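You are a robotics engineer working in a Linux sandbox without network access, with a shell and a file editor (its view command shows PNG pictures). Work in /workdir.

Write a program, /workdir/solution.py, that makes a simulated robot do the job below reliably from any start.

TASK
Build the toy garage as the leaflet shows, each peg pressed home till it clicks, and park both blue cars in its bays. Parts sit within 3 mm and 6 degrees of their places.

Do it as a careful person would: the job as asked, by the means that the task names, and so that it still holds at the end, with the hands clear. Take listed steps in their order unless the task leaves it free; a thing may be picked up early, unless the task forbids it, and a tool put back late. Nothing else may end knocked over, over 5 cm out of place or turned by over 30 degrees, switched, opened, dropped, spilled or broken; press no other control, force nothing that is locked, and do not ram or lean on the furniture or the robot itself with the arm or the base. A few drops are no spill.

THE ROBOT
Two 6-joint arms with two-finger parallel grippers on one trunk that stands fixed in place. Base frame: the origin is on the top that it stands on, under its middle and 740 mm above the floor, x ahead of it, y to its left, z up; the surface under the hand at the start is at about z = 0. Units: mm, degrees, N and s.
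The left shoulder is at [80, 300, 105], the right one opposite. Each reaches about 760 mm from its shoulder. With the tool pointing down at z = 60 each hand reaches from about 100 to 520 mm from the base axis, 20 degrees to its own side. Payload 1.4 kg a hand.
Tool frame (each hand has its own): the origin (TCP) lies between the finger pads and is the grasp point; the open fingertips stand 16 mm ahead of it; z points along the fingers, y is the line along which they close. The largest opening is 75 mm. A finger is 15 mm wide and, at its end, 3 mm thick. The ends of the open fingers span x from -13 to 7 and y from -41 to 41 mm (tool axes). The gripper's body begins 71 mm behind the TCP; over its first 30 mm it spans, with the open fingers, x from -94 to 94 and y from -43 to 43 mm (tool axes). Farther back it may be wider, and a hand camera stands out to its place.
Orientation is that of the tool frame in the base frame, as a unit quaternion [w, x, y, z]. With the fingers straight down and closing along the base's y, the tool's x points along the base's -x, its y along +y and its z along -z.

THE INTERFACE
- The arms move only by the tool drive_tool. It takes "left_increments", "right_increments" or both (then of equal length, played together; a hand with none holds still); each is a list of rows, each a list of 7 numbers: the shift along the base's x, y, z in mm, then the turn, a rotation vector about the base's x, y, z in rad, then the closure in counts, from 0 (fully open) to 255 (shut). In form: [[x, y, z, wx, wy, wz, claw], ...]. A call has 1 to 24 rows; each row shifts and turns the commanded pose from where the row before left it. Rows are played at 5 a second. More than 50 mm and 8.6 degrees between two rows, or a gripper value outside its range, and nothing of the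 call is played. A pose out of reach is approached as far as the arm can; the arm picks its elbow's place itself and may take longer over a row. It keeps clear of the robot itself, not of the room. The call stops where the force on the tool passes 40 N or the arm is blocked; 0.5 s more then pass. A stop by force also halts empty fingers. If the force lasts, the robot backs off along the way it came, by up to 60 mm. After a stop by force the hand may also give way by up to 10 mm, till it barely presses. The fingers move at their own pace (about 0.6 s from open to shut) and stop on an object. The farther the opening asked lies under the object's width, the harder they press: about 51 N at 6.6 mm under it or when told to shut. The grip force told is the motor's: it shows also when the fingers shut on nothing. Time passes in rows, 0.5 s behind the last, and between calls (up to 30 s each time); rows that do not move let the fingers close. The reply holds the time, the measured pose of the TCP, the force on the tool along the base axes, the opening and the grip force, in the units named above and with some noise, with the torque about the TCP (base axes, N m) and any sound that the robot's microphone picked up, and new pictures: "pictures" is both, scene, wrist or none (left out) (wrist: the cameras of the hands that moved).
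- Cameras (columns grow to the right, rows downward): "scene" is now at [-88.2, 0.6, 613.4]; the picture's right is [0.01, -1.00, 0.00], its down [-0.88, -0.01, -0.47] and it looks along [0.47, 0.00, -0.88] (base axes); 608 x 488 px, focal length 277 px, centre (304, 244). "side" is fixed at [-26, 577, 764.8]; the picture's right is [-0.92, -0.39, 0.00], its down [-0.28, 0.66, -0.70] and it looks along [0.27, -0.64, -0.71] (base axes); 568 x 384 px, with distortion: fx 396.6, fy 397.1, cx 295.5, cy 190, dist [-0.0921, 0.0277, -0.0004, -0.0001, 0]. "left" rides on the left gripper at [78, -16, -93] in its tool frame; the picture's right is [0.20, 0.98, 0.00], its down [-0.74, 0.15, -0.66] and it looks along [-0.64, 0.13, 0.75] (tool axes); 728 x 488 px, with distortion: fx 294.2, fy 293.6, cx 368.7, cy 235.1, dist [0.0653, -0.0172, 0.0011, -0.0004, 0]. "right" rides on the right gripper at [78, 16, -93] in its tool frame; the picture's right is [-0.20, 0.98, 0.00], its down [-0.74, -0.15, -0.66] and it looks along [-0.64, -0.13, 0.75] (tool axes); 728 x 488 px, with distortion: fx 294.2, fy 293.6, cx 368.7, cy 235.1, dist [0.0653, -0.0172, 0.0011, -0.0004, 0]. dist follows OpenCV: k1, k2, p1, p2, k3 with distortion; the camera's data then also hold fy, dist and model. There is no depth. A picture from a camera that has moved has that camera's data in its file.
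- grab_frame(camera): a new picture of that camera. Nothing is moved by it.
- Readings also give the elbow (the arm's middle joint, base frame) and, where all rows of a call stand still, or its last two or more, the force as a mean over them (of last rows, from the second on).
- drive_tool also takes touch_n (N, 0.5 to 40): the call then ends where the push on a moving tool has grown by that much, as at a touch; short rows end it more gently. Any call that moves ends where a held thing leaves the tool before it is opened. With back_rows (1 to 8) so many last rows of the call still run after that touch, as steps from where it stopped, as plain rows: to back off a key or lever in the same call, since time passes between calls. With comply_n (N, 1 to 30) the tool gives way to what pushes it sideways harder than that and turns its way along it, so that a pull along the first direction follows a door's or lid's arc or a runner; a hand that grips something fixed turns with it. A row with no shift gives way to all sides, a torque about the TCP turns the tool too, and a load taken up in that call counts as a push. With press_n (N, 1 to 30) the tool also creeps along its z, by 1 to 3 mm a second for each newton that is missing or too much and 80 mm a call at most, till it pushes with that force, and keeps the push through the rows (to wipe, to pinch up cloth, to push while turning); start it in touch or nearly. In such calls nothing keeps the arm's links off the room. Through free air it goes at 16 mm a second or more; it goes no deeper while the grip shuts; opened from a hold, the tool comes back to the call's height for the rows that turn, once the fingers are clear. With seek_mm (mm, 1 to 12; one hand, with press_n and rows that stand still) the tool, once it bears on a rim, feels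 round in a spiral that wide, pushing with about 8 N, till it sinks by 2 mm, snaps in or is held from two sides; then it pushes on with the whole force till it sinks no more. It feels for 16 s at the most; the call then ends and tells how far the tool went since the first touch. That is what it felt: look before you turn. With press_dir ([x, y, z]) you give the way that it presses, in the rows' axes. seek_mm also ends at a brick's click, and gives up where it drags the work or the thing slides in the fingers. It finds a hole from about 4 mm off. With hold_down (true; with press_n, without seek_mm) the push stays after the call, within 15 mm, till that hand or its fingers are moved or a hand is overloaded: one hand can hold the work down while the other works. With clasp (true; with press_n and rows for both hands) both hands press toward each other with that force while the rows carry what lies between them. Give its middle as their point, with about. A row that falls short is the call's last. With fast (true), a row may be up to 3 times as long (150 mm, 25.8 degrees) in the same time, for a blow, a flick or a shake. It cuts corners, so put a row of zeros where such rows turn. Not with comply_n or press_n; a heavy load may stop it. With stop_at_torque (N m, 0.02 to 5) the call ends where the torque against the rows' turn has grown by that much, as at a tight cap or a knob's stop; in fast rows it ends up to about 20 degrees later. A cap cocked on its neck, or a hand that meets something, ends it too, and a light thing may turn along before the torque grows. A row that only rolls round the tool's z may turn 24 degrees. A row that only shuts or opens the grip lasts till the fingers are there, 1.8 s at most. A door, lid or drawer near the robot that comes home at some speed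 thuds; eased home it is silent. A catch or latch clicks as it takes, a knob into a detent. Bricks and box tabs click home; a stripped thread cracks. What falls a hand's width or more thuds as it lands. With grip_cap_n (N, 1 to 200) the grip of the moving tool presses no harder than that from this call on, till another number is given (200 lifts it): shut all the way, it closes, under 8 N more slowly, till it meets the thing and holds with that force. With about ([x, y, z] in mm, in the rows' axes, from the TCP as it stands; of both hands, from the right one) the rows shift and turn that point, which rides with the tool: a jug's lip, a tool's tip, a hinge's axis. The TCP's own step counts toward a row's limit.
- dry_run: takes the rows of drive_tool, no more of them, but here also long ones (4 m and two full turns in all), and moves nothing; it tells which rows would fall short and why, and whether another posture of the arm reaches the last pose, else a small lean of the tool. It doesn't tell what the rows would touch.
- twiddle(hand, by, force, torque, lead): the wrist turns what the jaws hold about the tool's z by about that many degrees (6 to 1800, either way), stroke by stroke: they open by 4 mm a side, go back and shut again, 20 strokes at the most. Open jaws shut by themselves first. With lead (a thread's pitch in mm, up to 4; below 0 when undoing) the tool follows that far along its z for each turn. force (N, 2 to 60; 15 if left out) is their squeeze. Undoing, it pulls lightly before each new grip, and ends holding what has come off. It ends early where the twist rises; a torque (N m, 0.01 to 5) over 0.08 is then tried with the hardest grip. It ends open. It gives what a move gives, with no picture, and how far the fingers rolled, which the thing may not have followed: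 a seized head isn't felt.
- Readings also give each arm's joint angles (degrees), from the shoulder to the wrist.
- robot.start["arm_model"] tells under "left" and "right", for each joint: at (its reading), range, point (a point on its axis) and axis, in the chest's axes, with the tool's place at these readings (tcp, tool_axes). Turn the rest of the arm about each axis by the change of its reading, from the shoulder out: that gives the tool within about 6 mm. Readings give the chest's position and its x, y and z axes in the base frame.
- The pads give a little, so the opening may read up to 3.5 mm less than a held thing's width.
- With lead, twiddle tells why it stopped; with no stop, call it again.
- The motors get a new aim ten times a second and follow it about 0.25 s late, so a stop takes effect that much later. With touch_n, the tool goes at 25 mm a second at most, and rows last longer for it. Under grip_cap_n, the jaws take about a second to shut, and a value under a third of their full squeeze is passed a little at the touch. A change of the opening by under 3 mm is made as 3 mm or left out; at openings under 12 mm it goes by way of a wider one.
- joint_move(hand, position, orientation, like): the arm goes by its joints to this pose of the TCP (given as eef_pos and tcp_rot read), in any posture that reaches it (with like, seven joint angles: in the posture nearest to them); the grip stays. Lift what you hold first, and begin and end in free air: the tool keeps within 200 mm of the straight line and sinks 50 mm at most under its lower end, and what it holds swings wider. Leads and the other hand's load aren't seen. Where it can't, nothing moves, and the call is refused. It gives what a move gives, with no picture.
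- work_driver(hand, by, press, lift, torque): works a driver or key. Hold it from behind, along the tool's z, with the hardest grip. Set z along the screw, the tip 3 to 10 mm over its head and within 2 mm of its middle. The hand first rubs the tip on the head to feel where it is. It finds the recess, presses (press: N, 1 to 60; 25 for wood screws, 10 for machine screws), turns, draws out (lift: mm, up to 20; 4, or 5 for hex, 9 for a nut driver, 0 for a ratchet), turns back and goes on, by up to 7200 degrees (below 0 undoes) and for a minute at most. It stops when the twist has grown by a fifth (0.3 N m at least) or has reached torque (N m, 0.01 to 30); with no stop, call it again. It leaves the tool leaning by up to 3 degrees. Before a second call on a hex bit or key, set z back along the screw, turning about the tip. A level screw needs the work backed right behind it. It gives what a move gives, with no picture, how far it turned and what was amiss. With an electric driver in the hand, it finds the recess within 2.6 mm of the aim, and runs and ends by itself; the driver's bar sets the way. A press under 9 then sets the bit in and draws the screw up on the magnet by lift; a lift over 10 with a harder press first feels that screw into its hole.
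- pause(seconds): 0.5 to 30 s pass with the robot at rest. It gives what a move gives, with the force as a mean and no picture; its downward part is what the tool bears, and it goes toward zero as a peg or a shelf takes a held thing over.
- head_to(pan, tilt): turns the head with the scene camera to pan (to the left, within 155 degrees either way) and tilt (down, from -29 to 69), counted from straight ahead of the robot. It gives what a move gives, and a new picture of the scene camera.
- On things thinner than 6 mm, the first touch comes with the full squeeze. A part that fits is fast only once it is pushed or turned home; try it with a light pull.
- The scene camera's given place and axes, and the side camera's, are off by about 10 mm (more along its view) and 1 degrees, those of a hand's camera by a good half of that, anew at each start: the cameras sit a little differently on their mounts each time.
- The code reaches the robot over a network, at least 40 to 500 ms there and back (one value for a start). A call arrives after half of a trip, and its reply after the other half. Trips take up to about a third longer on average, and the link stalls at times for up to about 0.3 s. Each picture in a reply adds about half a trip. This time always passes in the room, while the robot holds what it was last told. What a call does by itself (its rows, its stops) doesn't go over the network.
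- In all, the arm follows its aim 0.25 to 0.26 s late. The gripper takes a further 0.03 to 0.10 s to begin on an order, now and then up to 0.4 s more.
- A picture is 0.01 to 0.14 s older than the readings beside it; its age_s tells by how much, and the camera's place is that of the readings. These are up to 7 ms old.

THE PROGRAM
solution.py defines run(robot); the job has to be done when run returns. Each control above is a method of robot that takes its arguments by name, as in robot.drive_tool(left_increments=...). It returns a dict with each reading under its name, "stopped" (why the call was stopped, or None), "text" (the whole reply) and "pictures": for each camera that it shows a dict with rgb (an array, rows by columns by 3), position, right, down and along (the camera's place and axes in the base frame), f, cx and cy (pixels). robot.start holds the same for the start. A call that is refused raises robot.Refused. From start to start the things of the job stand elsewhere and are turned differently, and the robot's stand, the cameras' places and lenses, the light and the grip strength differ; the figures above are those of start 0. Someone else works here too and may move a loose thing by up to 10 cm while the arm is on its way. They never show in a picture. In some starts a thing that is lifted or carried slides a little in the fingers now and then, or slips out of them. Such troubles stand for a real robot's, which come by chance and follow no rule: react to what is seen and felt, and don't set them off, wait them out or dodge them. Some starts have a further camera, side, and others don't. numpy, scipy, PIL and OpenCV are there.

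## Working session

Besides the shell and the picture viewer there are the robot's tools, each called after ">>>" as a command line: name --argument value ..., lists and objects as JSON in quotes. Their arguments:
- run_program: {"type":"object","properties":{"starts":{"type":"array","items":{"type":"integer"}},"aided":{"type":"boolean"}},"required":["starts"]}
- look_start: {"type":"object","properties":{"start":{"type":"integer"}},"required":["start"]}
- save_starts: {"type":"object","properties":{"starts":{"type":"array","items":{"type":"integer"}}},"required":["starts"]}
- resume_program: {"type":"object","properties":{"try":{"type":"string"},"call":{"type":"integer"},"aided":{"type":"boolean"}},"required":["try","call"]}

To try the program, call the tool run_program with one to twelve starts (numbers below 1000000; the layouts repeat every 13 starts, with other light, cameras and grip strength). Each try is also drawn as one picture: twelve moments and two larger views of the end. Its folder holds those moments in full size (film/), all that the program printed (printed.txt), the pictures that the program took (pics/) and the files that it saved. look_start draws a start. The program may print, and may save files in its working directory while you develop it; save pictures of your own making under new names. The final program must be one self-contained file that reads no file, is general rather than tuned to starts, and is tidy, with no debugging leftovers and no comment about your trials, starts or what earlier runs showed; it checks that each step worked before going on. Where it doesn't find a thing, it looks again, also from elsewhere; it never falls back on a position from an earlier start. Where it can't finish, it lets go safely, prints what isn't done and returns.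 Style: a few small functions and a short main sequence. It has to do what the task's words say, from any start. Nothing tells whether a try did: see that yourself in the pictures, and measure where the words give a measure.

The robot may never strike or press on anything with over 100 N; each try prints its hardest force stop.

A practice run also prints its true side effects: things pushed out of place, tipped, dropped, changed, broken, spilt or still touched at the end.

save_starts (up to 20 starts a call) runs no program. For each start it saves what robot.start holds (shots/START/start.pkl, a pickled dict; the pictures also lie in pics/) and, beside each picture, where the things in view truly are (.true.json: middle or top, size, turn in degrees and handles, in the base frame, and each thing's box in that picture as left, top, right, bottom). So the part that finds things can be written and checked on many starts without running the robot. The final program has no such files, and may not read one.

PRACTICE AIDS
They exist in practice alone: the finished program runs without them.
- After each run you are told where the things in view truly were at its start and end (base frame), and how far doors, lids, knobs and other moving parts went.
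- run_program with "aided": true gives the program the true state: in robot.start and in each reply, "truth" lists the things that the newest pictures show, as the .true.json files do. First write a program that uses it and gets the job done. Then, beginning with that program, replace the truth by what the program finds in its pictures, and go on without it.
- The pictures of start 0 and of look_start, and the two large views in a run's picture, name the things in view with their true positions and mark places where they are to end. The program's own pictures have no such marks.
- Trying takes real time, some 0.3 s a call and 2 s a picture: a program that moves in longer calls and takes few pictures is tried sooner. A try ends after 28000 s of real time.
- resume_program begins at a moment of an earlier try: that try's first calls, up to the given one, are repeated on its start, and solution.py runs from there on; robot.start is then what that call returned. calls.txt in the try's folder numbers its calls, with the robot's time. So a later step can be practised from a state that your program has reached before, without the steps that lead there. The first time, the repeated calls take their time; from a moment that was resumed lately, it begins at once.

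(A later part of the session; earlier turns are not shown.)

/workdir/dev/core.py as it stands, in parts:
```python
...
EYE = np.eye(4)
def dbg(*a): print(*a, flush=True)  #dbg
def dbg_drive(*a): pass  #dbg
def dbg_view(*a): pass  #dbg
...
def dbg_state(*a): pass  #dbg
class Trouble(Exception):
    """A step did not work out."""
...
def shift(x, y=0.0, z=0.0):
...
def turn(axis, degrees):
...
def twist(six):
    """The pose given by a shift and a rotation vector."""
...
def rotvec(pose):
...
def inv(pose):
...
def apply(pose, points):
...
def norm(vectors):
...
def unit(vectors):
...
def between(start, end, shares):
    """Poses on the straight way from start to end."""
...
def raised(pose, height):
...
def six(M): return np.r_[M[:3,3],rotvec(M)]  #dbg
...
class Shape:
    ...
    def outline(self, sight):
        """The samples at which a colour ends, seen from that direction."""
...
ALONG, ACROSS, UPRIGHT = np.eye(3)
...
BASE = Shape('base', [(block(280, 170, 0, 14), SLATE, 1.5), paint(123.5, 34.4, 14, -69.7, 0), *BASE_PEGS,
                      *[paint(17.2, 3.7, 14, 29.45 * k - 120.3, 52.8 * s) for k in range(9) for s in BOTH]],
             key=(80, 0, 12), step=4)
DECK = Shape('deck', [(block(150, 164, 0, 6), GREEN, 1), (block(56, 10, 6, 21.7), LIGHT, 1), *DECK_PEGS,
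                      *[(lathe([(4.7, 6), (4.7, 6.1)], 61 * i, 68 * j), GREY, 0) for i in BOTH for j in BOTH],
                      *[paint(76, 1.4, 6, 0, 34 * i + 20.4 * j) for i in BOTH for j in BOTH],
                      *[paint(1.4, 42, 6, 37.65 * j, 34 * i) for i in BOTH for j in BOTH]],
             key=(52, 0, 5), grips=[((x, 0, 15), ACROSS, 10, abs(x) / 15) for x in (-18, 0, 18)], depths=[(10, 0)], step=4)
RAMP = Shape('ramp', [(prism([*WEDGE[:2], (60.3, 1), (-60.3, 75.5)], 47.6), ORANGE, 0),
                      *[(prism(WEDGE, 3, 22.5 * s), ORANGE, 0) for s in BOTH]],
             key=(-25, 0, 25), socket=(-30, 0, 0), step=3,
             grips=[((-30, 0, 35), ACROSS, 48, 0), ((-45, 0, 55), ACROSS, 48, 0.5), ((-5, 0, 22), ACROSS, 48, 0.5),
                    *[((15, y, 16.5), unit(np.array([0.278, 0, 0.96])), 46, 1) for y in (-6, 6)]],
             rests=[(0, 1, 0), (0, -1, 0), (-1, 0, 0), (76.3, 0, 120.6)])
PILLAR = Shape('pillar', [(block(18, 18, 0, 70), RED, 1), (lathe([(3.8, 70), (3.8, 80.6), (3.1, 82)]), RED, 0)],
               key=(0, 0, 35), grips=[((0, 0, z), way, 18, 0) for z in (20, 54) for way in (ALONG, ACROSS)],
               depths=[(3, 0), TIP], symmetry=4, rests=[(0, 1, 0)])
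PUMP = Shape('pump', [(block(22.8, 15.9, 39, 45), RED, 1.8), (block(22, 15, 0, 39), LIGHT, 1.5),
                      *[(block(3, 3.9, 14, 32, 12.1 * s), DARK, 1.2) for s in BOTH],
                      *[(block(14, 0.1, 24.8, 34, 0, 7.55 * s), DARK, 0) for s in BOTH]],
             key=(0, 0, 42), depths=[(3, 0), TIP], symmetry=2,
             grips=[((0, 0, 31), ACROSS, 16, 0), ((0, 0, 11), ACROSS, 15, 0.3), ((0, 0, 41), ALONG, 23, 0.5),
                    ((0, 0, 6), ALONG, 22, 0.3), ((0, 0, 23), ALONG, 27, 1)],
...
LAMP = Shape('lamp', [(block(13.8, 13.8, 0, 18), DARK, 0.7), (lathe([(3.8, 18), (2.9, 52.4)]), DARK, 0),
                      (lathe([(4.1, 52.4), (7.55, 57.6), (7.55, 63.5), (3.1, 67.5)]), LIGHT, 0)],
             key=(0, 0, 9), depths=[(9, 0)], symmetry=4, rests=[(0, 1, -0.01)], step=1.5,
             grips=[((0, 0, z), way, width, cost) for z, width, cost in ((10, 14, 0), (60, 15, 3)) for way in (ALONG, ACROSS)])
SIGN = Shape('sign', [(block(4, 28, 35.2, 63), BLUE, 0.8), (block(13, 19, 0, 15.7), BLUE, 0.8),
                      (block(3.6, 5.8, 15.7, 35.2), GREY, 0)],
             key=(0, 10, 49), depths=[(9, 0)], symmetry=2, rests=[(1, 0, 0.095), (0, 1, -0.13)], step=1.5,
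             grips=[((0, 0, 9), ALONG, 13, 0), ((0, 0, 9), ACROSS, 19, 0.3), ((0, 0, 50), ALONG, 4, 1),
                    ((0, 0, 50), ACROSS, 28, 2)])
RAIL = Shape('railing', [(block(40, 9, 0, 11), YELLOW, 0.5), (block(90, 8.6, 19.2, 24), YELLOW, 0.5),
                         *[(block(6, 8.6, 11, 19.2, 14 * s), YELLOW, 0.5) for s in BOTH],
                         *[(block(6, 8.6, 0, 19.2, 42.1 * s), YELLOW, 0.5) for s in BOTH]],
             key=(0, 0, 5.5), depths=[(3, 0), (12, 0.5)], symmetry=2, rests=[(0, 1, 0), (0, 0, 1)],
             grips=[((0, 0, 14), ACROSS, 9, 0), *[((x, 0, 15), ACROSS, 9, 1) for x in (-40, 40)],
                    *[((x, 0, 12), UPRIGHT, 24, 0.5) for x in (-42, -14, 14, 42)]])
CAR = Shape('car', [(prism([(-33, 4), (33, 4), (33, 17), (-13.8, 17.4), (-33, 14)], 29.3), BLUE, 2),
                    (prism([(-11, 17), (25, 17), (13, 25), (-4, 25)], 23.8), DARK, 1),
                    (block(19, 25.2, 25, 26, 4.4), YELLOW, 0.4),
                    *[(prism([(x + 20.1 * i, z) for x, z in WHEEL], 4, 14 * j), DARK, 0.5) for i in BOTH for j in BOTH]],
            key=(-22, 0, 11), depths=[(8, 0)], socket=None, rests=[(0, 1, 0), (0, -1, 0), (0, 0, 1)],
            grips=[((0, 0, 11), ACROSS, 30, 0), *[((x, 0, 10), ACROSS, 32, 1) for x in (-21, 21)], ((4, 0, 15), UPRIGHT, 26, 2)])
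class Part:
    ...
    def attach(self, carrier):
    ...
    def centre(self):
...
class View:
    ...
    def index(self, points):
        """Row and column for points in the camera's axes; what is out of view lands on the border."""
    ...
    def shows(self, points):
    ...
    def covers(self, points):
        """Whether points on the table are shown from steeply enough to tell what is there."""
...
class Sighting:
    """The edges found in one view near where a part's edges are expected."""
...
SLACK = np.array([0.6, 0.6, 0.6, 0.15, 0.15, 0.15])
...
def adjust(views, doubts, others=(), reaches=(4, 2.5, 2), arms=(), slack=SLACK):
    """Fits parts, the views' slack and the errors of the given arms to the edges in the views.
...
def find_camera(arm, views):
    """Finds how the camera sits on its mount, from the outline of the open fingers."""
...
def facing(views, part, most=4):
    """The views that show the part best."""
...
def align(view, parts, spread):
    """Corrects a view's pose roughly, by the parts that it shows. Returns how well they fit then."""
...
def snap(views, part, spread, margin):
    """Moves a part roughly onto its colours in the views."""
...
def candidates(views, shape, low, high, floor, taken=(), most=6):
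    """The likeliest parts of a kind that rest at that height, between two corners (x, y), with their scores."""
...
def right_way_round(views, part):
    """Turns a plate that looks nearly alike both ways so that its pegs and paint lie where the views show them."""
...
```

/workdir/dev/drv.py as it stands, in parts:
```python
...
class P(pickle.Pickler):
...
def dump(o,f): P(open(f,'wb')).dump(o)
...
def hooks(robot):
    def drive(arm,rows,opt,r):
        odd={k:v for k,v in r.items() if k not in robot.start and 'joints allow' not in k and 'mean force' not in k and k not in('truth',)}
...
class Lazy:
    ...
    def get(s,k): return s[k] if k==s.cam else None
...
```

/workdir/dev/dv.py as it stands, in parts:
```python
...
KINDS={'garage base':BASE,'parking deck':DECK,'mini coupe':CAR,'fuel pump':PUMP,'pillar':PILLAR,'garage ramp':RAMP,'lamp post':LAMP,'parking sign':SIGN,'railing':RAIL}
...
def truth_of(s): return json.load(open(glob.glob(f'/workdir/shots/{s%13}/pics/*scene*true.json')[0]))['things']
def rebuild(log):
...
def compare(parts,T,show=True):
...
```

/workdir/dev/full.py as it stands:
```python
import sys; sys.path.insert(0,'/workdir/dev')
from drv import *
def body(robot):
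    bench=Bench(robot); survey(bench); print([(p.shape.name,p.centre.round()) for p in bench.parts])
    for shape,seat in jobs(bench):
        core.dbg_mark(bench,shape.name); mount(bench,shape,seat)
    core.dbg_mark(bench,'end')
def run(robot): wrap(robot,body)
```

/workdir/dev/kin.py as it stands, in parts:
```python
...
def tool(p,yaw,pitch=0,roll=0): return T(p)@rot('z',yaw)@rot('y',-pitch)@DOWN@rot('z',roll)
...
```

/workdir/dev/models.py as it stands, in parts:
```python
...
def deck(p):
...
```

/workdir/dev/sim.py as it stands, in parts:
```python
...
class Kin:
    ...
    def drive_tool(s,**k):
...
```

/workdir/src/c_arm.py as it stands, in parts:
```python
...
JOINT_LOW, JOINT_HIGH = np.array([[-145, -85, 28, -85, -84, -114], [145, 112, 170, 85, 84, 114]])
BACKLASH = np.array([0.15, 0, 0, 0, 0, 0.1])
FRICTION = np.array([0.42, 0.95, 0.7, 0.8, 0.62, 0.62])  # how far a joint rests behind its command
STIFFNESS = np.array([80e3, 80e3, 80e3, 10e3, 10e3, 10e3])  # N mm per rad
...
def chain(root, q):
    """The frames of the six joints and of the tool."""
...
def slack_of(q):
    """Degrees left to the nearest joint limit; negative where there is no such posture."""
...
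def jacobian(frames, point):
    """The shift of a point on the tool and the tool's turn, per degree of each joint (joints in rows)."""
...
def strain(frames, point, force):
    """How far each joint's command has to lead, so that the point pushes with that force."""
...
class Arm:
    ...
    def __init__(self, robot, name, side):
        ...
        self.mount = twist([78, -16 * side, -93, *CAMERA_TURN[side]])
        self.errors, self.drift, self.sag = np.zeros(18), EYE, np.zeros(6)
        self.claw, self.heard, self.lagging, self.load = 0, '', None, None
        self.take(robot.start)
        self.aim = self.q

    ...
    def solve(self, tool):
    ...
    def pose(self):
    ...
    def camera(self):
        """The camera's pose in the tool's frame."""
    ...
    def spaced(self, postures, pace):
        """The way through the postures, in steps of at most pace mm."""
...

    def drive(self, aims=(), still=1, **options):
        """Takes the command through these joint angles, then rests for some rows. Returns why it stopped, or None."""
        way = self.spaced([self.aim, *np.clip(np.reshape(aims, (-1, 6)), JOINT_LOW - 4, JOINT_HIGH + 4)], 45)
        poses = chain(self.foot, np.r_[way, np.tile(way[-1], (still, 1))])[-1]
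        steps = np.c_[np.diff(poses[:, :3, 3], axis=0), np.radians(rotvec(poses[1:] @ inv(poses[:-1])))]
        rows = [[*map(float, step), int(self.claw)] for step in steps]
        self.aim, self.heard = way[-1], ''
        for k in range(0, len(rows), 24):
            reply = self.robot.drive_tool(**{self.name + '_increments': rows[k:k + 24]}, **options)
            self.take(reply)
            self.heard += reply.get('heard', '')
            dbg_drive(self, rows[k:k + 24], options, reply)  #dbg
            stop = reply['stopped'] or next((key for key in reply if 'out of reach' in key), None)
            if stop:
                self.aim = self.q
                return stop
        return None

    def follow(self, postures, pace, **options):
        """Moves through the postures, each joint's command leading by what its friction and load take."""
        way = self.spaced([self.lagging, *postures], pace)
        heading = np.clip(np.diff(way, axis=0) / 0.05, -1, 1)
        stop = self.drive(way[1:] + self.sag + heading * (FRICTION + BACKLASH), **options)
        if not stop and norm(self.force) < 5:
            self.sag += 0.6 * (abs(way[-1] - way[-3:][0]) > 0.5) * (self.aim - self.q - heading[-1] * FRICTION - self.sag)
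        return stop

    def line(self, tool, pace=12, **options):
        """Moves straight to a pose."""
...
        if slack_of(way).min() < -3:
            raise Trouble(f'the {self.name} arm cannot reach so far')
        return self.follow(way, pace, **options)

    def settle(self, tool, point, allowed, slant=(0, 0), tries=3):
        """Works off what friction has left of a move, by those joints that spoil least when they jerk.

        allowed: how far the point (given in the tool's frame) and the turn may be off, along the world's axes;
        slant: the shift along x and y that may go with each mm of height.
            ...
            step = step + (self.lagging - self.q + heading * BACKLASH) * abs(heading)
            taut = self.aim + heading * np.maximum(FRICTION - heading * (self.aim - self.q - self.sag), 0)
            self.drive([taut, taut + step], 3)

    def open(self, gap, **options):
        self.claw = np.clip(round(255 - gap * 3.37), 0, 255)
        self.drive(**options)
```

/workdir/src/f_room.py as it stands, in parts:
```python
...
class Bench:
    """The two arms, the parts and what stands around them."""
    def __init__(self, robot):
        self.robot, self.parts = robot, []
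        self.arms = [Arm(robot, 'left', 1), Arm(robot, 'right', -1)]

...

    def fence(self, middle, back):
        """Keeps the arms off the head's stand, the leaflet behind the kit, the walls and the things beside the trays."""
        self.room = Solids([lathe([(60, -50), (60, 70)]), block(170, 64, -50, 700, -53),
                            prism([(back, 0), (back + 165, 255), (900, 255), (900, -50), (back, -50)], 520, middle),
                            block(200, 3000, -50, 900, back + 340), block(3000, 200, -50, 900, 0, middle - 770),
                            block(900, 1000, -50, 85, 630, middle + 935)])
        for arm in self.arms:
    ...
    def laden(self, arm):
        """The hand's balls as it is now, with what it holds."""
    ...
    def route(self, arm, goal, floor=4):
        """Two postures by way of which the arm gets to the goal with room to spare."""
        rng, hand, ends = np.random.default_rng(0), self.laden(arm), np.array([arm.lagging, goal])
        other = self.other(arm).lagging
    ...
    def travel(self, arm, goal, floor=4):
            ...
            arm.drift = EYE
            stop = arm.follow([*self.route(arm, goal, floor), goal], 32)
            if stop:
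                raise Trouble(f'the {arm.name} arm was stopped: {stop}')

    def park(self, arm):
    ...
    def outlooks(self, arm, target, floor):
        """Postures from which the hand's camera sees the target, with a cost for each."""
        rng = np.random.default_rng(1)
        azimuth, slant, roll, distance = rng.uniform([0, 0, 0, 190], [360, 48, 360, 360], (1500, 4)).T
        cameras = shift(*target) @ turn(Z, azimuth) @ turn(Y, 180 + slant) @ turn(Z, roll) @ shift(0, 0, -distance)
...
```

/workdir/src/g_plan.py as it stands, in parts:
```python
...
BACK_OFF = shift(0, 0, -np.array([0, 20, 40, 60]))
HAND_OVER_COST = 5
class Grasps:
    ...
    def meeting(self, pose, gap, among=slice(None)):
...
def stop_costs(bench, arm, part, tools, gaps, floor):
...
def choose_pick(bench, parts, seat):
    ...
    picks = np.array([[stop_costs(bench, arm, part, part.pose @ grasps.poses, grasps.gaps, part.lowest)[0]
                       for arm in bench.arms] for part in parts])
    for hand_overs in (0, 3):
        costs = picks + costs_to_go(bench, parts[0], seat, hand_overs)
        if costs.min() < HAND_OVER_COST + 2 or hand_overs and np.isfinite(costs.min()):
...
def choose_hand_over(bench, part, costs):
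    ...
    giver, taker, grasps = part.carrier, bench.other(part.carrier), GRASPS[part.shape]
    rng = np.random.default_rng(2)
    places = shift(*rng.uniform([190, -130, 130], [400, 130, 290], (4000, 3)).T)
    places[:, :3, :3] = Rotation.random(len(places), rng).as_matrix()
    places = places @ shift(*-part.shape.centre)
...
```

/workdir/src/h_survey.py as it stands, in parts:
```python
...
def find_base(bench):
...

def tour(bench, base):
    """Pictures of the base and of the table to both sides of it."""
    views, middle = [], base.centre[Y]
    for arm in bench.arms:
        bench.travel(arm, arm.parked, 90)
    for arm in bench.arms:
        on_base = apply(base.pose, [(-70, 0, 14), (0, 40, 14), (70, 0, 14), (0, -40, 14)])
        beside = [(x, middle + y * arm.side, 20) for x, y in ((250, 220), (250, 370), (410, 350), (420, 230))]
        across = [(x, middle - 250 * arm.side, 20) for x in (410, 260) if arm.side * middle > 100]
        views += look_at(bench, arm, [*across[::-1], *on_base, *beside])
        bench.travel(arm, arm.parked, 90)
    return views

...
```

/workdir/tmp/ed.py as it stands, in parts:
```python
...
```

```bash
cd /workdir
cd tmp; python - <<'E'
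from ed import *
# ---- arm
sub('c_arm.py',"FRICTION = np.array([0.42, 0.95, 0.7, 0.8, 0.62, 0.62])","FRICTION = np.array([0.35, 1.0, 0.7, 0.85, 0.65, 0.65])")
sub('c_arm.py',"self.errors, self.drift, self.sag = np.zeros(18), EYE, np.zeros(6)","self.errors, self.drift, self.sag, self.friction = np.zeros(18), EYE, np.zeros(6), FRICTION")
cut('c_arm.py','    def drive(','    def settle(','''    def drive(self, aims=(), still=1, **options):
        """Takes the command through these joint angles, then rests for some rows."""
        way = self.spaced([self.aim, *np.clip(np.reshape(aims, (-1, 6)), JOINT_LOW - 4, JOINT_HIGH + 4)], 45)
        poses = chain(self.foot, np.r_[way, np.tile(way[-1], (still, 1))])[-1]
        steps = np.c_[np.diff(poses[:, :3, 3], axis=0), np.radians(rotvec(poses[1:] @ inv(poses[:-1])))]
        rows = [[*map(float, step), int(self.claw)] for step in steps]
        for k in range(0, len(rows), 24):
            reply = self.robot.drive_tool(**{self.name + '_increments': rows[k:k + 24]}, **options)
            self.take(reply)
            self.heard += reply.get('heard', '')
            dbg_drive(self, rows[k:k + 24], options, reply)  #dbg
            stop = reply['stopped'] or next((key for key in reply if 'out of reach' in key), None)
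            self.aim = self.q if stop else way[-1]
            if stop:
                raise Trouble(f'the {self.name} arm was stopped: {stop}')

    def learn(self, heading):
        """Notes how far the joints that have just run this way rest behind their command."""
        if norm(self.force) < 4:
            surprise = abs(heading) * (self.aim - self.q - self.sag - heading * self.friction)
            self.sag = self.sag + 0.4 * surprise
            self.friction = np.clip(self.friction + 0.1 * heading * surprise, 0.5 * FRICTION, 2 * FRICTION)

    def follow(self, postures, pace):
        """Moves through the postures, each joint's command leading by what its friction and load take."""
        way = self.spaced([self.lagging, *postures], pace)
        heading = np.clip(np.diff(way, axis=0) / 0.05, -1, 1)
        self.drive(way[1:] + self.sag + heading * (self.friction + BACKLASH), 2)
        self.learn(heading[-1] * (abs(way[-1] - way[-3:][0]) > 0.5))

    def line(self, tool, pace=12):
        """Moves straight to a pose."""
        count = int(norm(tool[:3, 3] - self.pose[:3, 3]) / (0.9 * pace)) + 1
        way = self.solve(between(self.pose, tool, np.arange(1, count + 1) / count))
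        if slack_of(way).min() < -3:
            raise Trouble(f'the {self.name} arm cannot reach so far')
        self.follow(way, pace)

''')
sub('c_arm.py','''            taut = self.aim + heading * np.maximum(FRICTION - heading * (self.aim - self.q - self.sag), 0)
            self.drive([taut, taut + step], 3)
''','''            lead, before = self.aim - self.q - self.sag, self.q
            taut = self.q + self.sag + heading * np.maximum(self.friction, heading * lead)
            self.drive([taut, taut + step], 3)
            self.learn(heading * (heading * (self.q - before) > 0.25))
''')
sub('c_arm.py','''    def open(self, gap, **options):
        self.claw = np.clip(round(255 - gap * 3.37), 0, 255)
        self.drive(**options)
''','''    def relax(self):
        self.drive([self.q + self.sag])

    def open(self, gap):
        self.claw = np.clip(round(255 - gap * 3.37), 0, 255)
        self.drive()
''')
sub('c_arm.py','''        self.claw, self.heard, self.lagging, self.load = 0, '', None, None
''','''        self.claw, self.heard, self.lagging = 0, '', None
        self.load, self.grasp, self.leeway = None, EYE, 75
''')
# ---- room
sub('f_room.py','''            stop = arm.follow([*self.route(arm, goal, floor), goal], 32)
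            if stop:
                raise Trouble(f'the {arm.name} arm was stopped: {stop}')
''','''            arm.follow([*self.route(arm, goal, floor), goal], 36)
''')
sub('f_room.py',"self.robot, self.parts = robot, []","self.robot, self.parts, self.base, self.rng, self.mishaps = robot, [], None, np.random.default_rng(0), 0")
sub('f_room.py',"rng, hand, ends = np.random.default_rng(0), self.laden(arm)","rng, hand, ends = self.rng, self.laden(arm)")
sub('f_room.py',"""        rng = np.random.default_rng(1)
        azimuth, slant, roll, distance = rng.uniform(""","""        azimuth, slant, roll, distance = self.rng.uniform(""")
sub('g_plan.py',"""    rng = np.random.default_rng(2)
    places = shift(*rng.uniform(""","""    places = shift(*bench.rng.uniform(""")
sub('g_plan.py',"Rotation.random(len(places), rng)","Rotation.random(len(places), bench.rng)")
sub('g_plan.py',"""                       for arm in bench.arms] for part in parts])
""","""                       for arm in bench.arms] for part in parts])
    picks += bench.rng.random(picks.shape) * bench.mishaps
""")
E
cd ../src; python - <<'E'
s=open('h_survey.py').read()
i=s.index('KIT = {')
s=s[:i]+'''KIT = {BASE: 1, DECK: 1, RAMP: 1, PILLAR: 4, CAR: 2, SIGN: 1, RAIL: 2, PUMP: 2, LAMP: 2}
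LOOSE = np.array([5, 5, 2.5, 1.5, 1.5, 5])
FLAT = np.array([15, 15, 0.01, 0.01, 0.01, 2])


def missing(bench):
    counts = {shape: count - sum(part.shape is shape for part in bench.parts) for shape, count in KIT.items()}
    return {shape: count for shape, count in counts.items() if count > 0}


def clash(part, other):
    """Whether the two would be in each other."""
    inner = part.shape.points - part.shape.outward * part.shape.depth[:, None]
    return (other.shape.solids.distance(apply(inv(other.pose) @ part.pose, inner)) < 0.5).mean() > 0.1


def floors_at(bench, shape, low, high):
    """The heights at which a part of that kind may rest between two corners."""
    plates = [part for part in bench.parts if part.shape in (BASE, DECK) and shape not in (BASE, DECK)
              and (abs(part.centre[:2] - (low + high) / 2) < (high - low) / 2 + 100).all()]
    return [2, *[14] * (shape is DECK), *[apply(part.pose, part.shape.key)[Z] + 1.5 for part in plates]]


def spot(bench, views, shape, low, high, floors, witnesses=2, least=0.66):
    """Adds to the bench those missing parts of a kind that enough views bear out. Returns the doubtful ones."""
    options, doubtful = [], []
    for floor in floors:
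        options += candidates(views, shape, low, high, floor, bench.parts, 3 * missing(bench)[shape] + 3)
    for score, part in sorted(options, key=lambda pair: -pair[0]):
        if shape in missing(bench) and score > 0.3 and not any(clash(part, other) for other in bench.parts):
            near = [copy.copy(view) for view in facing(views, part)]
            if shape in (BASE, DECK):
                right_way_round(near, part)
            share, _ = adjust(near, {part: LOOSE}, bench.parts, slack=2 * SLACK)[part]
            sightings = [Sighting(view, part, bench.parts, 2) for view in near]
            clear = sum(s.count > 30 and s.hits > least * s.count for s in sightings)
            part.quality = (score, share, clear)  #dbg
            if clear >= witnesses and share > least:
                bench.parts.append(part)
            elif clear and score > 0.4:
                doubtful.append(part)
    return [part for part in doubtful if shape in missing(bench)]


def calibrate(bench, views):
    """Finds the arms' errors, first from the base alone, then also from the parts to both sides of it."""
    base = bench.base
    for arm in bench.arms:
        find_camera(arm, [view for view in views if view.arm is arm])
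    whole = [view for view in views if view.shows(apply(base.pose, BASE.points)).mean() > 0.55
             and norm(view.pose[:3, 3] - base.centre) < 420]
    whole = [view for view in whole if align(view, [base], [15, 15, 15, 2, 2, 3]) > 0.55]
    if any(sum(view.arm is arm for view in whole) < 2 for arm in bench.arms):
        raise Trouble("the hands' cameras do not show the base")
    adjust(whole, {base: FLAT}, (), (8, 5, 3, 2), bench.arms)
    for view in views:
        view.place(view.slack)
    for shape, floor in ((DECK, 14), (PILLAR, 2), (CAR, 2), (RAIL, 2)):
        spot(bench, views, shape, base.centre[:2] - 480, base.centre[:2] + 480, [floor], 1, 0.55)
    refine(bench, views, (8, 6, 4, 3, 2))
    bench.parts = [base]


def refine(bench, views, reaches):
    adjust(views, {part: FLAT if part is bench.base else LOOSE for part in bench.parts}, bench.parts, reaches, bench.arms)


def search(bench, views, near, doubtful=()):
    """Looks round, starting near that point, till the whole kit is known."""
    middle = bench.middle
    cells = np.mgrid[-20:500:40, middle - 460:middle + 461:40, 15:16].reshape(3, -1).T
    looks, visited = sum(view.covers(cells) for view in views) + np.zeros(len(cells)), [np.full(3, 9e3)]
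    for _ in range(30):
        if missing(bench):
            hints = [part.centre for part in doubtful if (norm(np.array(visited) - part.centre) < 25).sum() < 2]
            target = hints[0] if hints else cells[(norm(cells - near) + 250 * looks).argmin()]
            visited.append(target)
            looks += norm(cells - target) < 50
            seen = look_anywhere(bench, target, views)
            dbg('  search', target, len(seen), {s.name: n for s, n in missing(bench).items()}, len(doubtful))  #dbg
            if seen:
                views += seen
                looks += seen[0].covers(cells)
                low, high = target[:2] - 170, target[:2] + 170
                doubtful = [part for part in doubtful if part.shape in missing(bench) and norm(part.centre - target) > 100]
                for shape in missing(bench):
                    doubtful += spot(bench, views, shape, low, high, floors_at(bench, shape, low, high))
                del views[:-24]


def look_anywhere(bench, target, earlier):
    """A picture of the target by the nearer arm that can look at it."""
    for arm in sorted(bench.arms, key=lambda arm: abs(norm(arm.foot[:2, 3] - target[:2]) - 220)):
        if len(bench.outlooks(arm, target, 90)[0]) > 3:
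            bench.park(bench.other(arm))
            return look_at(bench, arm, [target], earlier[-2:])
    return []


def survey(bench):
    """Finds the base, the arms' errors and all the parts."""
    bench.base = find_base(bench)
    bench.parts, bench.middle = [bench.base], bench.base.centre[Y]
    bench.fence(440)
    views = tour(bench)
    calibrate(bench, views)
    low, high, doubtful = np.array([-60, bench.middle - 520]), np.array([520, bench.middle + 480]), []
    for shape in missing(bench):
        doubtful += spot(bench, views, shape, low, high, [14 if shape is DECK else 2])
    refine(bench, views, (3, 2))
    search(bench, views, np.median([part.centre for part in bench.parts], 0), doubtful)
    refine(bench, views, (3, 2))
    bench.fence(max(440, *[part.centre[X] + 20 for part in bench.parts]))


'''
s=s.replace("def tour(bench, base):","def tour(bench):").replace("    views, middle = [], base.centre[Y]\n","    views, middle = [], bench.middle\n").replace("on_base = apply(base.pose,","on_base = apply(bench.base.pose,")
s=s.replace("beside = [(x, middle + y * arm.side, 20) for x, y in ((250, 220), (250, 370), (410, 350), (420, 230))]","beside = [(x, middle + y * arm.side, 30) for x, y in ((250, 220), (220, 370), (420, 360), (430, 240))]")
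s=s.replace("""        views += look_at(bench, arm, [*across[::-1], *on_base, *beside])
        bench.travel(arm, arm.parked, 90)
""","""        bench.travel(bench.other(arm), bench.other(arm).parked, 90)
        views += look_at(bench, arm, [*across[::-1], *on_base, *beside])
""").replace("""    for arm in bench.arms:
        bench.travel(arm, arm.parked, 90)
""","")
open('h_survey.py','w').write(s)
s=open('f_room.py').read()
s=s.replace("def fence(self, middle, back):","def fence(self, back):").replace("520, middle)","520, self.middle)").replace("0, middle - 770)","0, self.middle - 770)").replace("630, middle + 935)","630, self.middle + 935)")
open('f_room.py','w').write(s)
E
cat > i_skills.py <<'E'
# ---------------------------------------------------------------- handling parts

HELD = np.array([3, 0.5, 3, 0.7, 4, 0.7])
STILL_HELD = np.array([0.7, 0.4, 0.7, 0.5, 1, 0.5])
RESTING = np.array([1, 1, 1, 0.7, 0.7, 1.5])
SLIDING = np.array([1.5, 1.5, 0.01, 0.01, 0.01, 1])
FIXED = np.full(6, 0.05)
ASTRAY = np.array([3, 3, 3, 0.6, 0.6, 0.6])


class Gone(Trouble):
    """A part is not where it was."""

    def __init__(self, part):
        super().__init__(f'a {part.shape.name} is not where it was')
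        self.part = part


def track(bench, view, part, doubts, spread):
    """Fits a part where it was, or nearby if it clearly fits better there. Returns the share found of its outline."""
    others, fits = [other for other in bench.parts if other is not part], []
    for scale in (0, 1, 2):
        trial = copy.copy(part)
        if scale:
            snap([view], trial, scale * spread, 2.5 * scale)
        share, count = adjust([copy.copy(view)], {trial: spread if scale else doubts}, others, (3, 2, 2), slack=FIXED)[trial]
        fits.append((share * min(1, count / 25) - 0.1 * bool(scale), share, trial.place))
    dbg('      track', part.shape.name, count, np.round([f[1] for f in fits], 2))  #dbg
    _, share, part.place = max(fits, key=lambda fit: fit[0])
    return share if count > 12 else 1


def bearings(bench, arm, marks=(), rough=False, target=None, grip=STILL_HELD):
    """Takes a picture and corrects by it the arm's reckoning, the marks' places and that of the hand's load.

    Returns the share found of each mark's outline, and the number of samples looked for.
    """
    view, load, found = bench.look(arm), arm.load, {}
    dbg_state(bench, arm, marks, rough)  #dbg
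    if load:
        slid = load.place @ arm.grasp
        load.place = twist(np.r_[slid[:3, 3], rotvec(slid)] * [1, 0, 1, 0, 1, 0]) @ inv(arm.grasp)
        if arm.gap < 1.5 or track(bench, view, load, grip, HELD) < 0.4:
            raise Gone(load)
    shown = [part for part in marks if view.shows(apply(part.pose, part.shape.points[:60])).mean() > 0.1]
    if shown:
        if rough:
            align(view, shown, [4, 4, 4, 1, 1, 1])
        doubts = {part: FIXED if part.carrier else SLIDING if part.shape is BASE else RESTING for part in shown}
        found = adjust([view], doubts, bench.parts, (6, 4, 2.5, 2)[not rough:], slack=ASTRAY)
        if target in shown:
            found[target] = track(bench, view, target, LOOSE / 2, LOOSE), found[target][1]
        if max(share for share, _ in found.values()) > 0.4:
            arm.drift = view.tool @ inv(arm.pose) @ arm.drift
    dbg_view(bench, arm, view, found)  #dbg
    return found


def take(bench, arm, part, number, marks):
    """Brings the open hand round the part, looking twice on the way, and shuts it."""
    grasps = GRASPS[part.shape]
    grasp, arm.leeway = grasps.poses[number], grasps.gaps[number]
    arm.open(arm.leeway)
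    bench.travel(arm, arm.solve(part.pose @ grasp @ BACK_OFF[3]), min(part.lowest, 4))
    for k, ahead in enumerate((BACK_OFF[1], EYE)):
        found = bearings(bench, arm, marks, not k, None if part.carrier else part)
        for mark, (share, count) in found.items():
            if count > 25 and share < 0.45 if mark is part else count > 80 and share < 0.2 and not bench.mishaps:
                raise Trouble(f'the {arm.name} hand does not see what it is to take') if mark.carrier else Gone(mark)
        if k:
            arm.settle(part.pose @ grasp @ BACK_OFF[1], (0, 0, 10), [2.5, 2.5, 4, 4, 4, 4], tries=2)
        arm.line(part.pose @ grasp @ ahead)
    arm.settle(part.pose @ grasp, (0, 0, 5), [1.5, 1.5, 1.5, 3, 3, 3], tries=2)
    dbg('  at grasp', six(inv(part.pose @ grasp) @ arm.pose), arm.force)  #dbg
    arm.open(0)
    dbg('  gap', arm.gap, grasps.widths[number], arm.force)  #dbg
    if arm.gap < 1.5 or abs(arm.gap + 1 - grasps.widths[number]) > 5:
        let_go(arm)
        raise Trouble(f'the {arm.name} hand has missed') if part.carrier else Gone(part)
    arm.load, arm.grasp = part, grasp
    part.attach(arm)


def let_go(arm):
    """Opens the hand a little and draws it back."""
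    arm.load = None
    arm.open(arm.leeway)
    arm.line(arm.pose @ BACK_OFF[3], 16)


def fetch(bench, shape, seat):
    """Picks up whichever loose part of that kind suits the seat best."""
    loose = [part for part in bench.parts if part.shape is shape and not part.carrier]
    if not loose:
        raise Trouble(f'no {shape.name} is to be seen')
    part, arm, number = choose_pick(bench, loose, bench.base.pose @ seat)
    dbg('pick', part.shape.name, part.centre, arm.name, number, (part.pose @ GRASPS[part.shape].poses[number])[:3, 2])  #dbg
    bench.park(bench.other(arm))
    part.source = part.centre
    take(bench, arm, part, number, [p for p in bench.parts if not p.carrier and norm(p.centre - part.centre) < 130])
    arm.line(raised(arm.pose, 35))
    bearings(bench, arm, grip=HELD / 2)
    return part


def hand_over(bench, part, number, posture):
    giver, taker = part.carrier, bench.other(part.carrier)
    dbg('hand over', number, posture)  #dbg
    bench.travel(giver, posture)
    bearings(bench, giver)
    take(bench, taker, part, number, [part])
    let_go(giver)
    bearings(bench, taker, grip=HELD)
    bench.park(giver)


def pass_on(bench, part, seat):
    """Passes the part from hand to hand till it is held so that it can be seated. Returns the seat, turned to suit."""
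    for hand_overs in (3, 2, 1, 0):
        arm = part.carrier
        direct = seat_costs(bench, arm, part, bench.base.pose @ seat, inv(part.place)[None], np.array([arm.leeway]))[:, 0]
        dbg('  direct', arm.name, direct)  #dbg
        if direct.min() < HAND_OVER_COST + 1 or not hand_overs:
            break
        costs = costs_to_go(bench, part, bench.base.pose @ seat, hand_overs - 1)[int(arm is bench.arms[0])]
        costs += GRASPS[part.shape].meeting(inv(part.place), arm.leeway) + bench.rng.random(len(costs)) * bench.mishaps
        cost, number, posture = choose_hand_over(bench, part, costs)
        dbg('  via', costs.min(), cost)  #dbg
        if cost >= direct.min():
            break
        hand_over(bench, part, number, posture)
    if not np.isfinite(direct.min()):
        set_aside(bench, part.carrier)
        raise Gone(part)
    return seat @ part.shape.turns[direct.argmin()]


def set_aside(bench, arm):
    """Lays what the hand holds on a free spot of the table, near where it came from."""
    part, count = arm.load, 1500
    spots = bench.rng.uniform([150, bench.middle - 400, 4], [420, bench.middle + 400, 4], (count, 3))
    spots[:count // 5, :2] = part.source[:2]
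    rests = np.array(part.shape.rests)[bench.rng.integers(len(part.shape.rests), size=count)]
    poses = shift(*spots.T) @ turn(Z, bench.rng.uniform(0, 360, count)) @ rests
    tools = poses @ inv(part.place)
    costs = stop_costs(bench, arm, part, tools, np.full(count, arm.leeway), 2)[0] + norm(spots - part.source) / 100
    for other in bench.parts:
        if other is not part:
            room = other.shape.solids.distance(apply(inv(other.pose) @ poses, part.shape.points[:60])).min(1)
            costs[room < 12] = np.inf
    if np.isfinite(costs.min()):
        bench.travel(arm, arm.solve(raised(tools[costs.argmin()], 35)))
    for _ in range(60):
        if arm.force[Z] < 3 and part.lowest > -2:
            arm.line(raised(arm.pose, -max(4, part.lowest - 20)))
    part.attach(None)
    let_go(arm)


PEG_HEIGHT = {PUMP: 9, PILLAR: 10, DECK: 12, RAMP: 9, SIGN: 9, LAMP: 9, RAIL: 8, CAR: 0}
STAND_OFF = 3


class Seating:
    """Bringing a held part into its seat."""

    def __init__(self, bench, part, seat):
        self.bench, self.part, self.seat, self.arm = bench, part, seat, part.carrier
        self.socket, self.contact = shift(*part.shape.socket or (0, 0, 0)), PEG_HEIGHT[part.shape]
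        self.marks = [p for p in bench.parts if bench.base in (p, p.carrier) and (p.place[Z, 3] > 80) == (seat[Z, 3] > 85)]

    @property
    def home(self):
        """The tool's pose when the part is seated."""
        return self.bench.base.pose @ self.seat @ inv(self.part.place)

    @property
    def point(self):
        """The socket, in the tool's frame."""
        return (self.part.place @ self.socket)[:3, 3]

    @property
    def off(self):
        """How far the socket is from its place."""
        return apply(self.arm.pose, self.point) - apply(self.home, self.point)

    def look(self, rough=False):
        found = bearings(self.bench, self.arm, self.marks, rough)
        if sum((share - 0.45) * count for share, count in found.values()) <= 0:
            raise Gone(self.bench.base)
        dbg('  off', self.off, rotvec(self.arm.pose @ inv(self.home)))  #dbg

    def approach(self):
        """Comes to stand just over the seat; the ramp comes from the side, to keep off the deck."""
        aside = shift(*self.bench.base.pose[:3, X] * 16 * (self.part.shape is RAMP))
        self.bench.travel(self.arm, self.arm.solve(aside @ raised(self.home, self.contact + 28)))
        self.look(rough=True)
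        self.arm.line(raised(self.home, self.contact + STAND_OFF + 1.5))

    def aim(self, offset):
        """Lines the socket up with that offset from its place, on the arc that the shoulder alone will take it."""
        arc = jacobian(self.arm.frames(self.arm.lagging), apply(self.arm.pose, self.point))[1]
        slant, lean = arc[:2] / arc[Z], min(2, 55 / self.part.shape.radius)
        goal = shift(*offset + slant * STAND_OFF, self.contact + STAND_OFF) @ self.home
        self.arm.settle(goal, self.point, [0.45, 0.45, 1.5, 1.3 * lean, 1.3 * lean, 0.8 * lean], slant, 4)
        return arc[Z]

    def peck(self, offset):
        """Lowers the part onto its peg and, if it catches there, jiggles it. Tells whether it has slipped over it."""
        arm, shoulder = self.arm, np.eye(6)[1]
        sinking = self.aim(offset)
        dbg('  aimed', offset, self.off, rotvec(self.arm.pose @ inv(self.home)))  #dbg
        stroke = (self.contact - 6 - self.off[Z]) / sinking
        arm.drive([arm.q + arm.sag + shoulder * (arm.friction + stroke * share) for share in np.linspace(0, 1, 5)], 2)
        dbg('  pecked', self.off, arm.force)  #dbg
        if self.off[Z] > self.contact - 4:
            frames, socket, pressing = arm.frames(arm.q), apply(arm.pose, self.point), arm.aim
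            circle = turn(Z, np.arange(0, 720, 45))[:, :3, X] * min(2.2, 1 + 0.3 * arm.force[Z])
            arm.drive([*[pressing + strain(frames, socket, force) for force in circle], pressing])
            dbg('  jiggled', self.off, arm.force)  #dbg
        if self.off[Z] > self.contact - 4:
            self.look()
        return self.off[Z] < self.contact - 3

    def press(self):
        """Pushes ever harder, straight down, till the part snaps home."""
        arm = self.arm
        arm.heard = ''
        arm.line(self.home)
        dbg('  down', self.off, arm.force)  #dbg
        q = arm.solve(self.home)
        for force in (10, 17, 22, 27, 31):
            if 'snap' not in arm.heard or self.part.shape is DECK:
                arm.drive([q + arm.sag + strain(arm.frames(q), apply(self.home, self.point), -force * UPRIGHT)], 2)
                dbg('  press', force, self.off, arm.force)  #dbg
        arm.drive([q + arm.sag])
        self.look()  #dbg
        return 'snap' in arm.heard

    def press_home(self):
        """Tries where the peg most likely is, by what was seen and by where the part has landed so far."""
        self.approach()
        sight = unit(self.home[:3, :3] @ (self.arm.camera[:3, 3] - self.point))
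        pegs = self.bench.rng.normal(size=(1500, 4)) @ np.r_[0.6 * np.eye(3), [1.3 * sight]]
        near, odds = abs(pegs[:, None, :2] - pegs[:200, :2]).max(2) < 0.9, np.ones(len(pegs))
        for k in range(8):
            self.look()
            if self.peck(pegs[(odds @ near).argmax(), :2] * bool(k)) and self.press():
                return
            miss = self.off - pegs - self.contact * UPRIGHT
            odds *= np.where(abs(miss[:, :2]).max(1) < 1, 0.25, 1) * (np.exp(-miss[:, Z] ** 2 / 2) + 0.1)
            self.arm.line(raised(self.arm.pose, self.contact + STAND_OFF + 2 - self.off[Z]))
        raise Trouble(f'the {self.part.shape.name} does not go home')

    def set_down(self):
        self.approach()
        self.look()
        sinking = self.aim(np.zeros(2))
        self.arm.drive([self.arm.q + self.arm.sag + np.eye(6)[1] * (self.arm.friction - (self.off[Z] + 2) / sinking)], 3)
        dbg('  down', self.off, self.arm.force)  #dbg
        self.arm.relax()


def mount(bench, shape, seat):
    """Brings one part of that kind into the seat."""
    part = next((arm.load for arm in bench.arms if arm.load), None) or fetch(bench, shape, seat)
    seat = pass_on(bench, part, seat)
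    arm, seating = part.carrier, Seating(bench, part, seat)
    dbg('seat', arm.name, seating.home[:3, 2], six(inv(part.place)))  #dbg
    if shape is CAR:
        seating.set_down()
        part.attach(None)
        let_go(arm)
        share, _ = bearings(bench, arm, [*seating.marks, part], target=part)[part]
        off = inv(bench.base.pose @ seat) @ part.pose
        dbg('  parked', six(off))  #dbg
        if share < 0.45:
            raise Gone(part)
        if norm(off[:2, 3]) > 2.2 or norm(rotvec(off)) > 4:
            raise Trouble('the car stands askew')
        part.carrier, part.place = bench.base, seat
    else:
        seating.press_home()
        part.carrier, part.place = bench.base, seat
        let_go(arm)


def refind_base(bench):
    """Looks for the base again, with all that is built on it."""
    base, views = bench.base, []
    arm = next((arm for arm in bench.arms if arm.load), min(bench.arms, key=lambda arm: norm(arm.foot[:3, 3] - base.centre)))
    bench.park(bench.other(arm))
    views = look_at(bench, arm, apply(base.pose, [(60, 0, 14), (0, 0, 14), (-60, 0, 14)]), floor=170)
    found = candidates(views, BASE, base.centre - 220, base.centre + 220, 0)
    if not found or found[0][0] < 0.4:
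        raise Trouble('the base is not to be seen')
    place = raised(found[0][1].place, -found[0][1].place[Z, 3])
    base.place = max(place, place @ turn(Z, 180), key=lambda pose: pose[:3, X] @ base.place[:3, X])
    adjust(views, {base: FLAT}, bench.parts)


def recover(bench, trouble):
    """Gets the hands free and the picture of the table right again."""
    gone = getattr(trouble, 'part', None)
    for arm in bench.arms:
        if arm.load:
            arm.drive(still=3)
            if arm.gap < 1.5:
                gone, arm.load = arm.load, None
                gone.attach(None)
                arm.open(arm.leeway)
            elif arm.load is gone:
                set_aside(bench, arm)
    for arm in sorted(bench.arms, key=lambda arm: bool(arm.load)):
        if abs(arm.lagging - arm.parked).max() > 5:
            arm.line(raised(arm.pose, 25) if arm.load else arm.pose @ BACK_OFF[2])
    if gone is bench.base:
        refind_base(bench)
    elif gone:
        bench.parts.remove(gone)
    if missing(bench):
        search(bench, [], (gone or bench.base).centre * [1, 1, 0])
    for arm in bench.arms:
        if bench.other(arm).load:
            bench.park(arm)


E
cat > j_main.py <<'E'
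# ---------------------------------------------------------------- the job

def on_deck(x, y):
    return shift(x - 61, y, 90)


# The leaflet's steps: a kind of part and its seats on the base.
STEPS = [(PUMP, [shift(x, 0, 14) for x in (-85, -37)]),
         (PILLAR, [shift(x, y, 14) for x in (-122, 0) for y in (-68, 68)]),
         (DECK, [shift(-61, 0, 84)]),
         (RAMP, [shift(75.4, 0, 14)]),
         (SIGN, [on_deck(-62, 0)]),
         (LAMP, [on_deck(-62, y) for y in (-41, 41)]),
         (CAR, [on_deck(0, y) for y in (-34, 34)]),
         (RAIL, [on_deck(0, y) for y in (-73, 73)])]


def jobs(bench):
    """The seats in the leaflet's order; within a step, the far ones first."""
    return [(shape, seat) for shape, seats in STEPS for seat in sorted(seats, key=lambda s: -(bench.base.pose @ s)[X, 3])]


def count_built(bench):
    return sum(part.carrier is bench.base for part in bench.parts)


def persist(bench, shape, seat):
    """Mounts one part, recovering from mishaps."""
    built, trouble = count_built(bench), None
    for bench.mishaps in range(7):
        try:
            if trouble:
                recover(bench, trouble)
            if count_built(bench) == built:
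                mount(bench, shape, seat)
            return
        except Trouble as mishap:
            print(mishap)
            trouble = mishap
    raise trouble


def run(robot):
    bench = Bench(robot)
    survey(bench)
    for shape, seat in jobs(bench):
        persist(bench, shape, seat)
E
cd ..; sed -i "s/core.dbg_mark(bench,shape.name); mount(bench,shape,seat)/core.dbg_mark(bench,shape.name); persist(bench,shape,seat)/; s/^    core.dbg_mark(bench,'end')/    core.dbg_mark(bench,'end')\n    for a in sorted(bench.arms,key=lambda a:-abs(a.lagging-a.parked).max()): bench.park(a)/" dev/full.py; python build.py; cd dev; cat > u10.py <<'E'
from drv import *
for s in map(int,sys.argv[1:]):
    log=pickle.load(open(f'../runs/010_start{s}/log.pkl','rb')); bench,views=rebuild(log); t=time.time()
    core.tour=lambda b:views; D=[]
    core.search=lambda b,v,n,d:D.extend(d)
    survey(bench); out,M=compare(bench.parts,truth_of(s),False); print(s,len(bench.parts),' '.join(f'{p.shape.name[:3]}{d:.0f}' for p,e,d in out),'| missing',{k.name:v for k,v in missing(bench).items()},'doubt',[(p.shape.name,round(min(norm(p.centre-t['centre']) for t in truth_of(s) if KINDS[t['name']] is p.shape))) for p in D],'slack',np.abs([v.slack for v in views]).max(0),round(time.time()-t),flush=True)
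    dump(bench,f'../tmp/b{s}.pkl')
E
(python u10.py 0 1 2 3 4 5 > ../tmp/o1.txt 2>&1 &); python u10.py 6 7 8 9 11 12; sleep 5; cat ../tmp/o1.txt
```

```text
6 16 bas2 dec2 ram3 pil1 pil2 pil2 pil2 car4 car1 sig1 rai1 rai2 pum1 pum1 lam1 lam1 | missing {} doubt [] slack [0.8  1.26 0.79 0.23 0.26 0.31] 18
7 16 bas3 dec3 ram3 pil2 pil2 pil1 pil1 car3 car1 sig1 rai1 rai1 pum1 pum2 lam1 lam1 | missing {} doubt [] slack [1.28 1.59 1.28 0.29 0.19 0.24] 19
8 15 bas1 dec2 ram3 pil1 pil2 pil2 car2 car1 sig2 rai3 rai1 pum2 pum1 lam1 lam1 | missing {'pillar': 1} doubt [('pillar', 7), ('pillar', 7), ('pillar', 11)] slack [1.41 0.95 0.74 0.36 0.36 0.21] 17
9 15 bas4 dec4 ram4 pil2 pil2 pil1 pil1 car2 car1 sig2 rai1 rai3 pum2 pum1 lam1 | missing {'lamp': 1} doubt [] slack [2.94 3.9  2.6  0.93 0.48 0.49] 17
11 13 bas2 dec3 pil2 pil1 pil2 pil2 car1 car2 sig1 rai1 pum2 pum1 lam1 | missing {'ramp': 1, 'railing': 1, 'lamp': 1} doubt [('ramp', 28), ('ramp', 6)] slack [0.66 1.27 0.7  0.25 0.18 0.33] 17
12 16 bas3 dec4 ram4 pil2 pil3 pil2 pil2 car4 car2 sig2 rai1 rai2 pum3 pum2 lam1 lam1 | missing {} doubt [] slack [1.31 1.3  0.92 0.49 0.45 0.4 ] 18
0 16 bas3 dec3 ram3 pil3 pil2 pil2 pil2 car2 car1 sig2 rai1 rai1 pum2 pum2 lam1 lam1 | missing {} doubt [] slack [1.47 0.68 0.5  0.17 0.18 0.26] 15
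1 16 bas2 dec2 ram2 pil2 pil1 pil1 pil1 car2 car1 sig1 rai1 rai2 pum1 pum5 lam1 lam1 | missing {} doubt [] slack [1.67 0.95 1.28 0.58 0.34 0.27] 18
2 16 bas2 dec3 ram4 pil1 pil2 pil2 pil2 car2 car1 sig1 rai1 rai2 pum1 pum4 lam1 lam1 | missing {} doubt [] slack [1.01 1.81 1.23 0.32 0.27 0.33] 18
3 16 bas2 dec3 ram3 pil1 pil1 pil1 pil2 car2 car74 sig1 rai1 rai1 pum1 pum1 lam0 lam0 | missing {} doubt [] slack [1.79 1.56 1.55 0.53 0.29 0.32] 21
4 16 bas2 dec3 ram2 pil2 pil2 pil3 pil2 car1 car1 sig2 rai1 rai3 pum2 pum1 lam1 lam1 | missing {} doubt [] slack [0.97 1.88 0.53 0.21 0.13 0.32] 22
```

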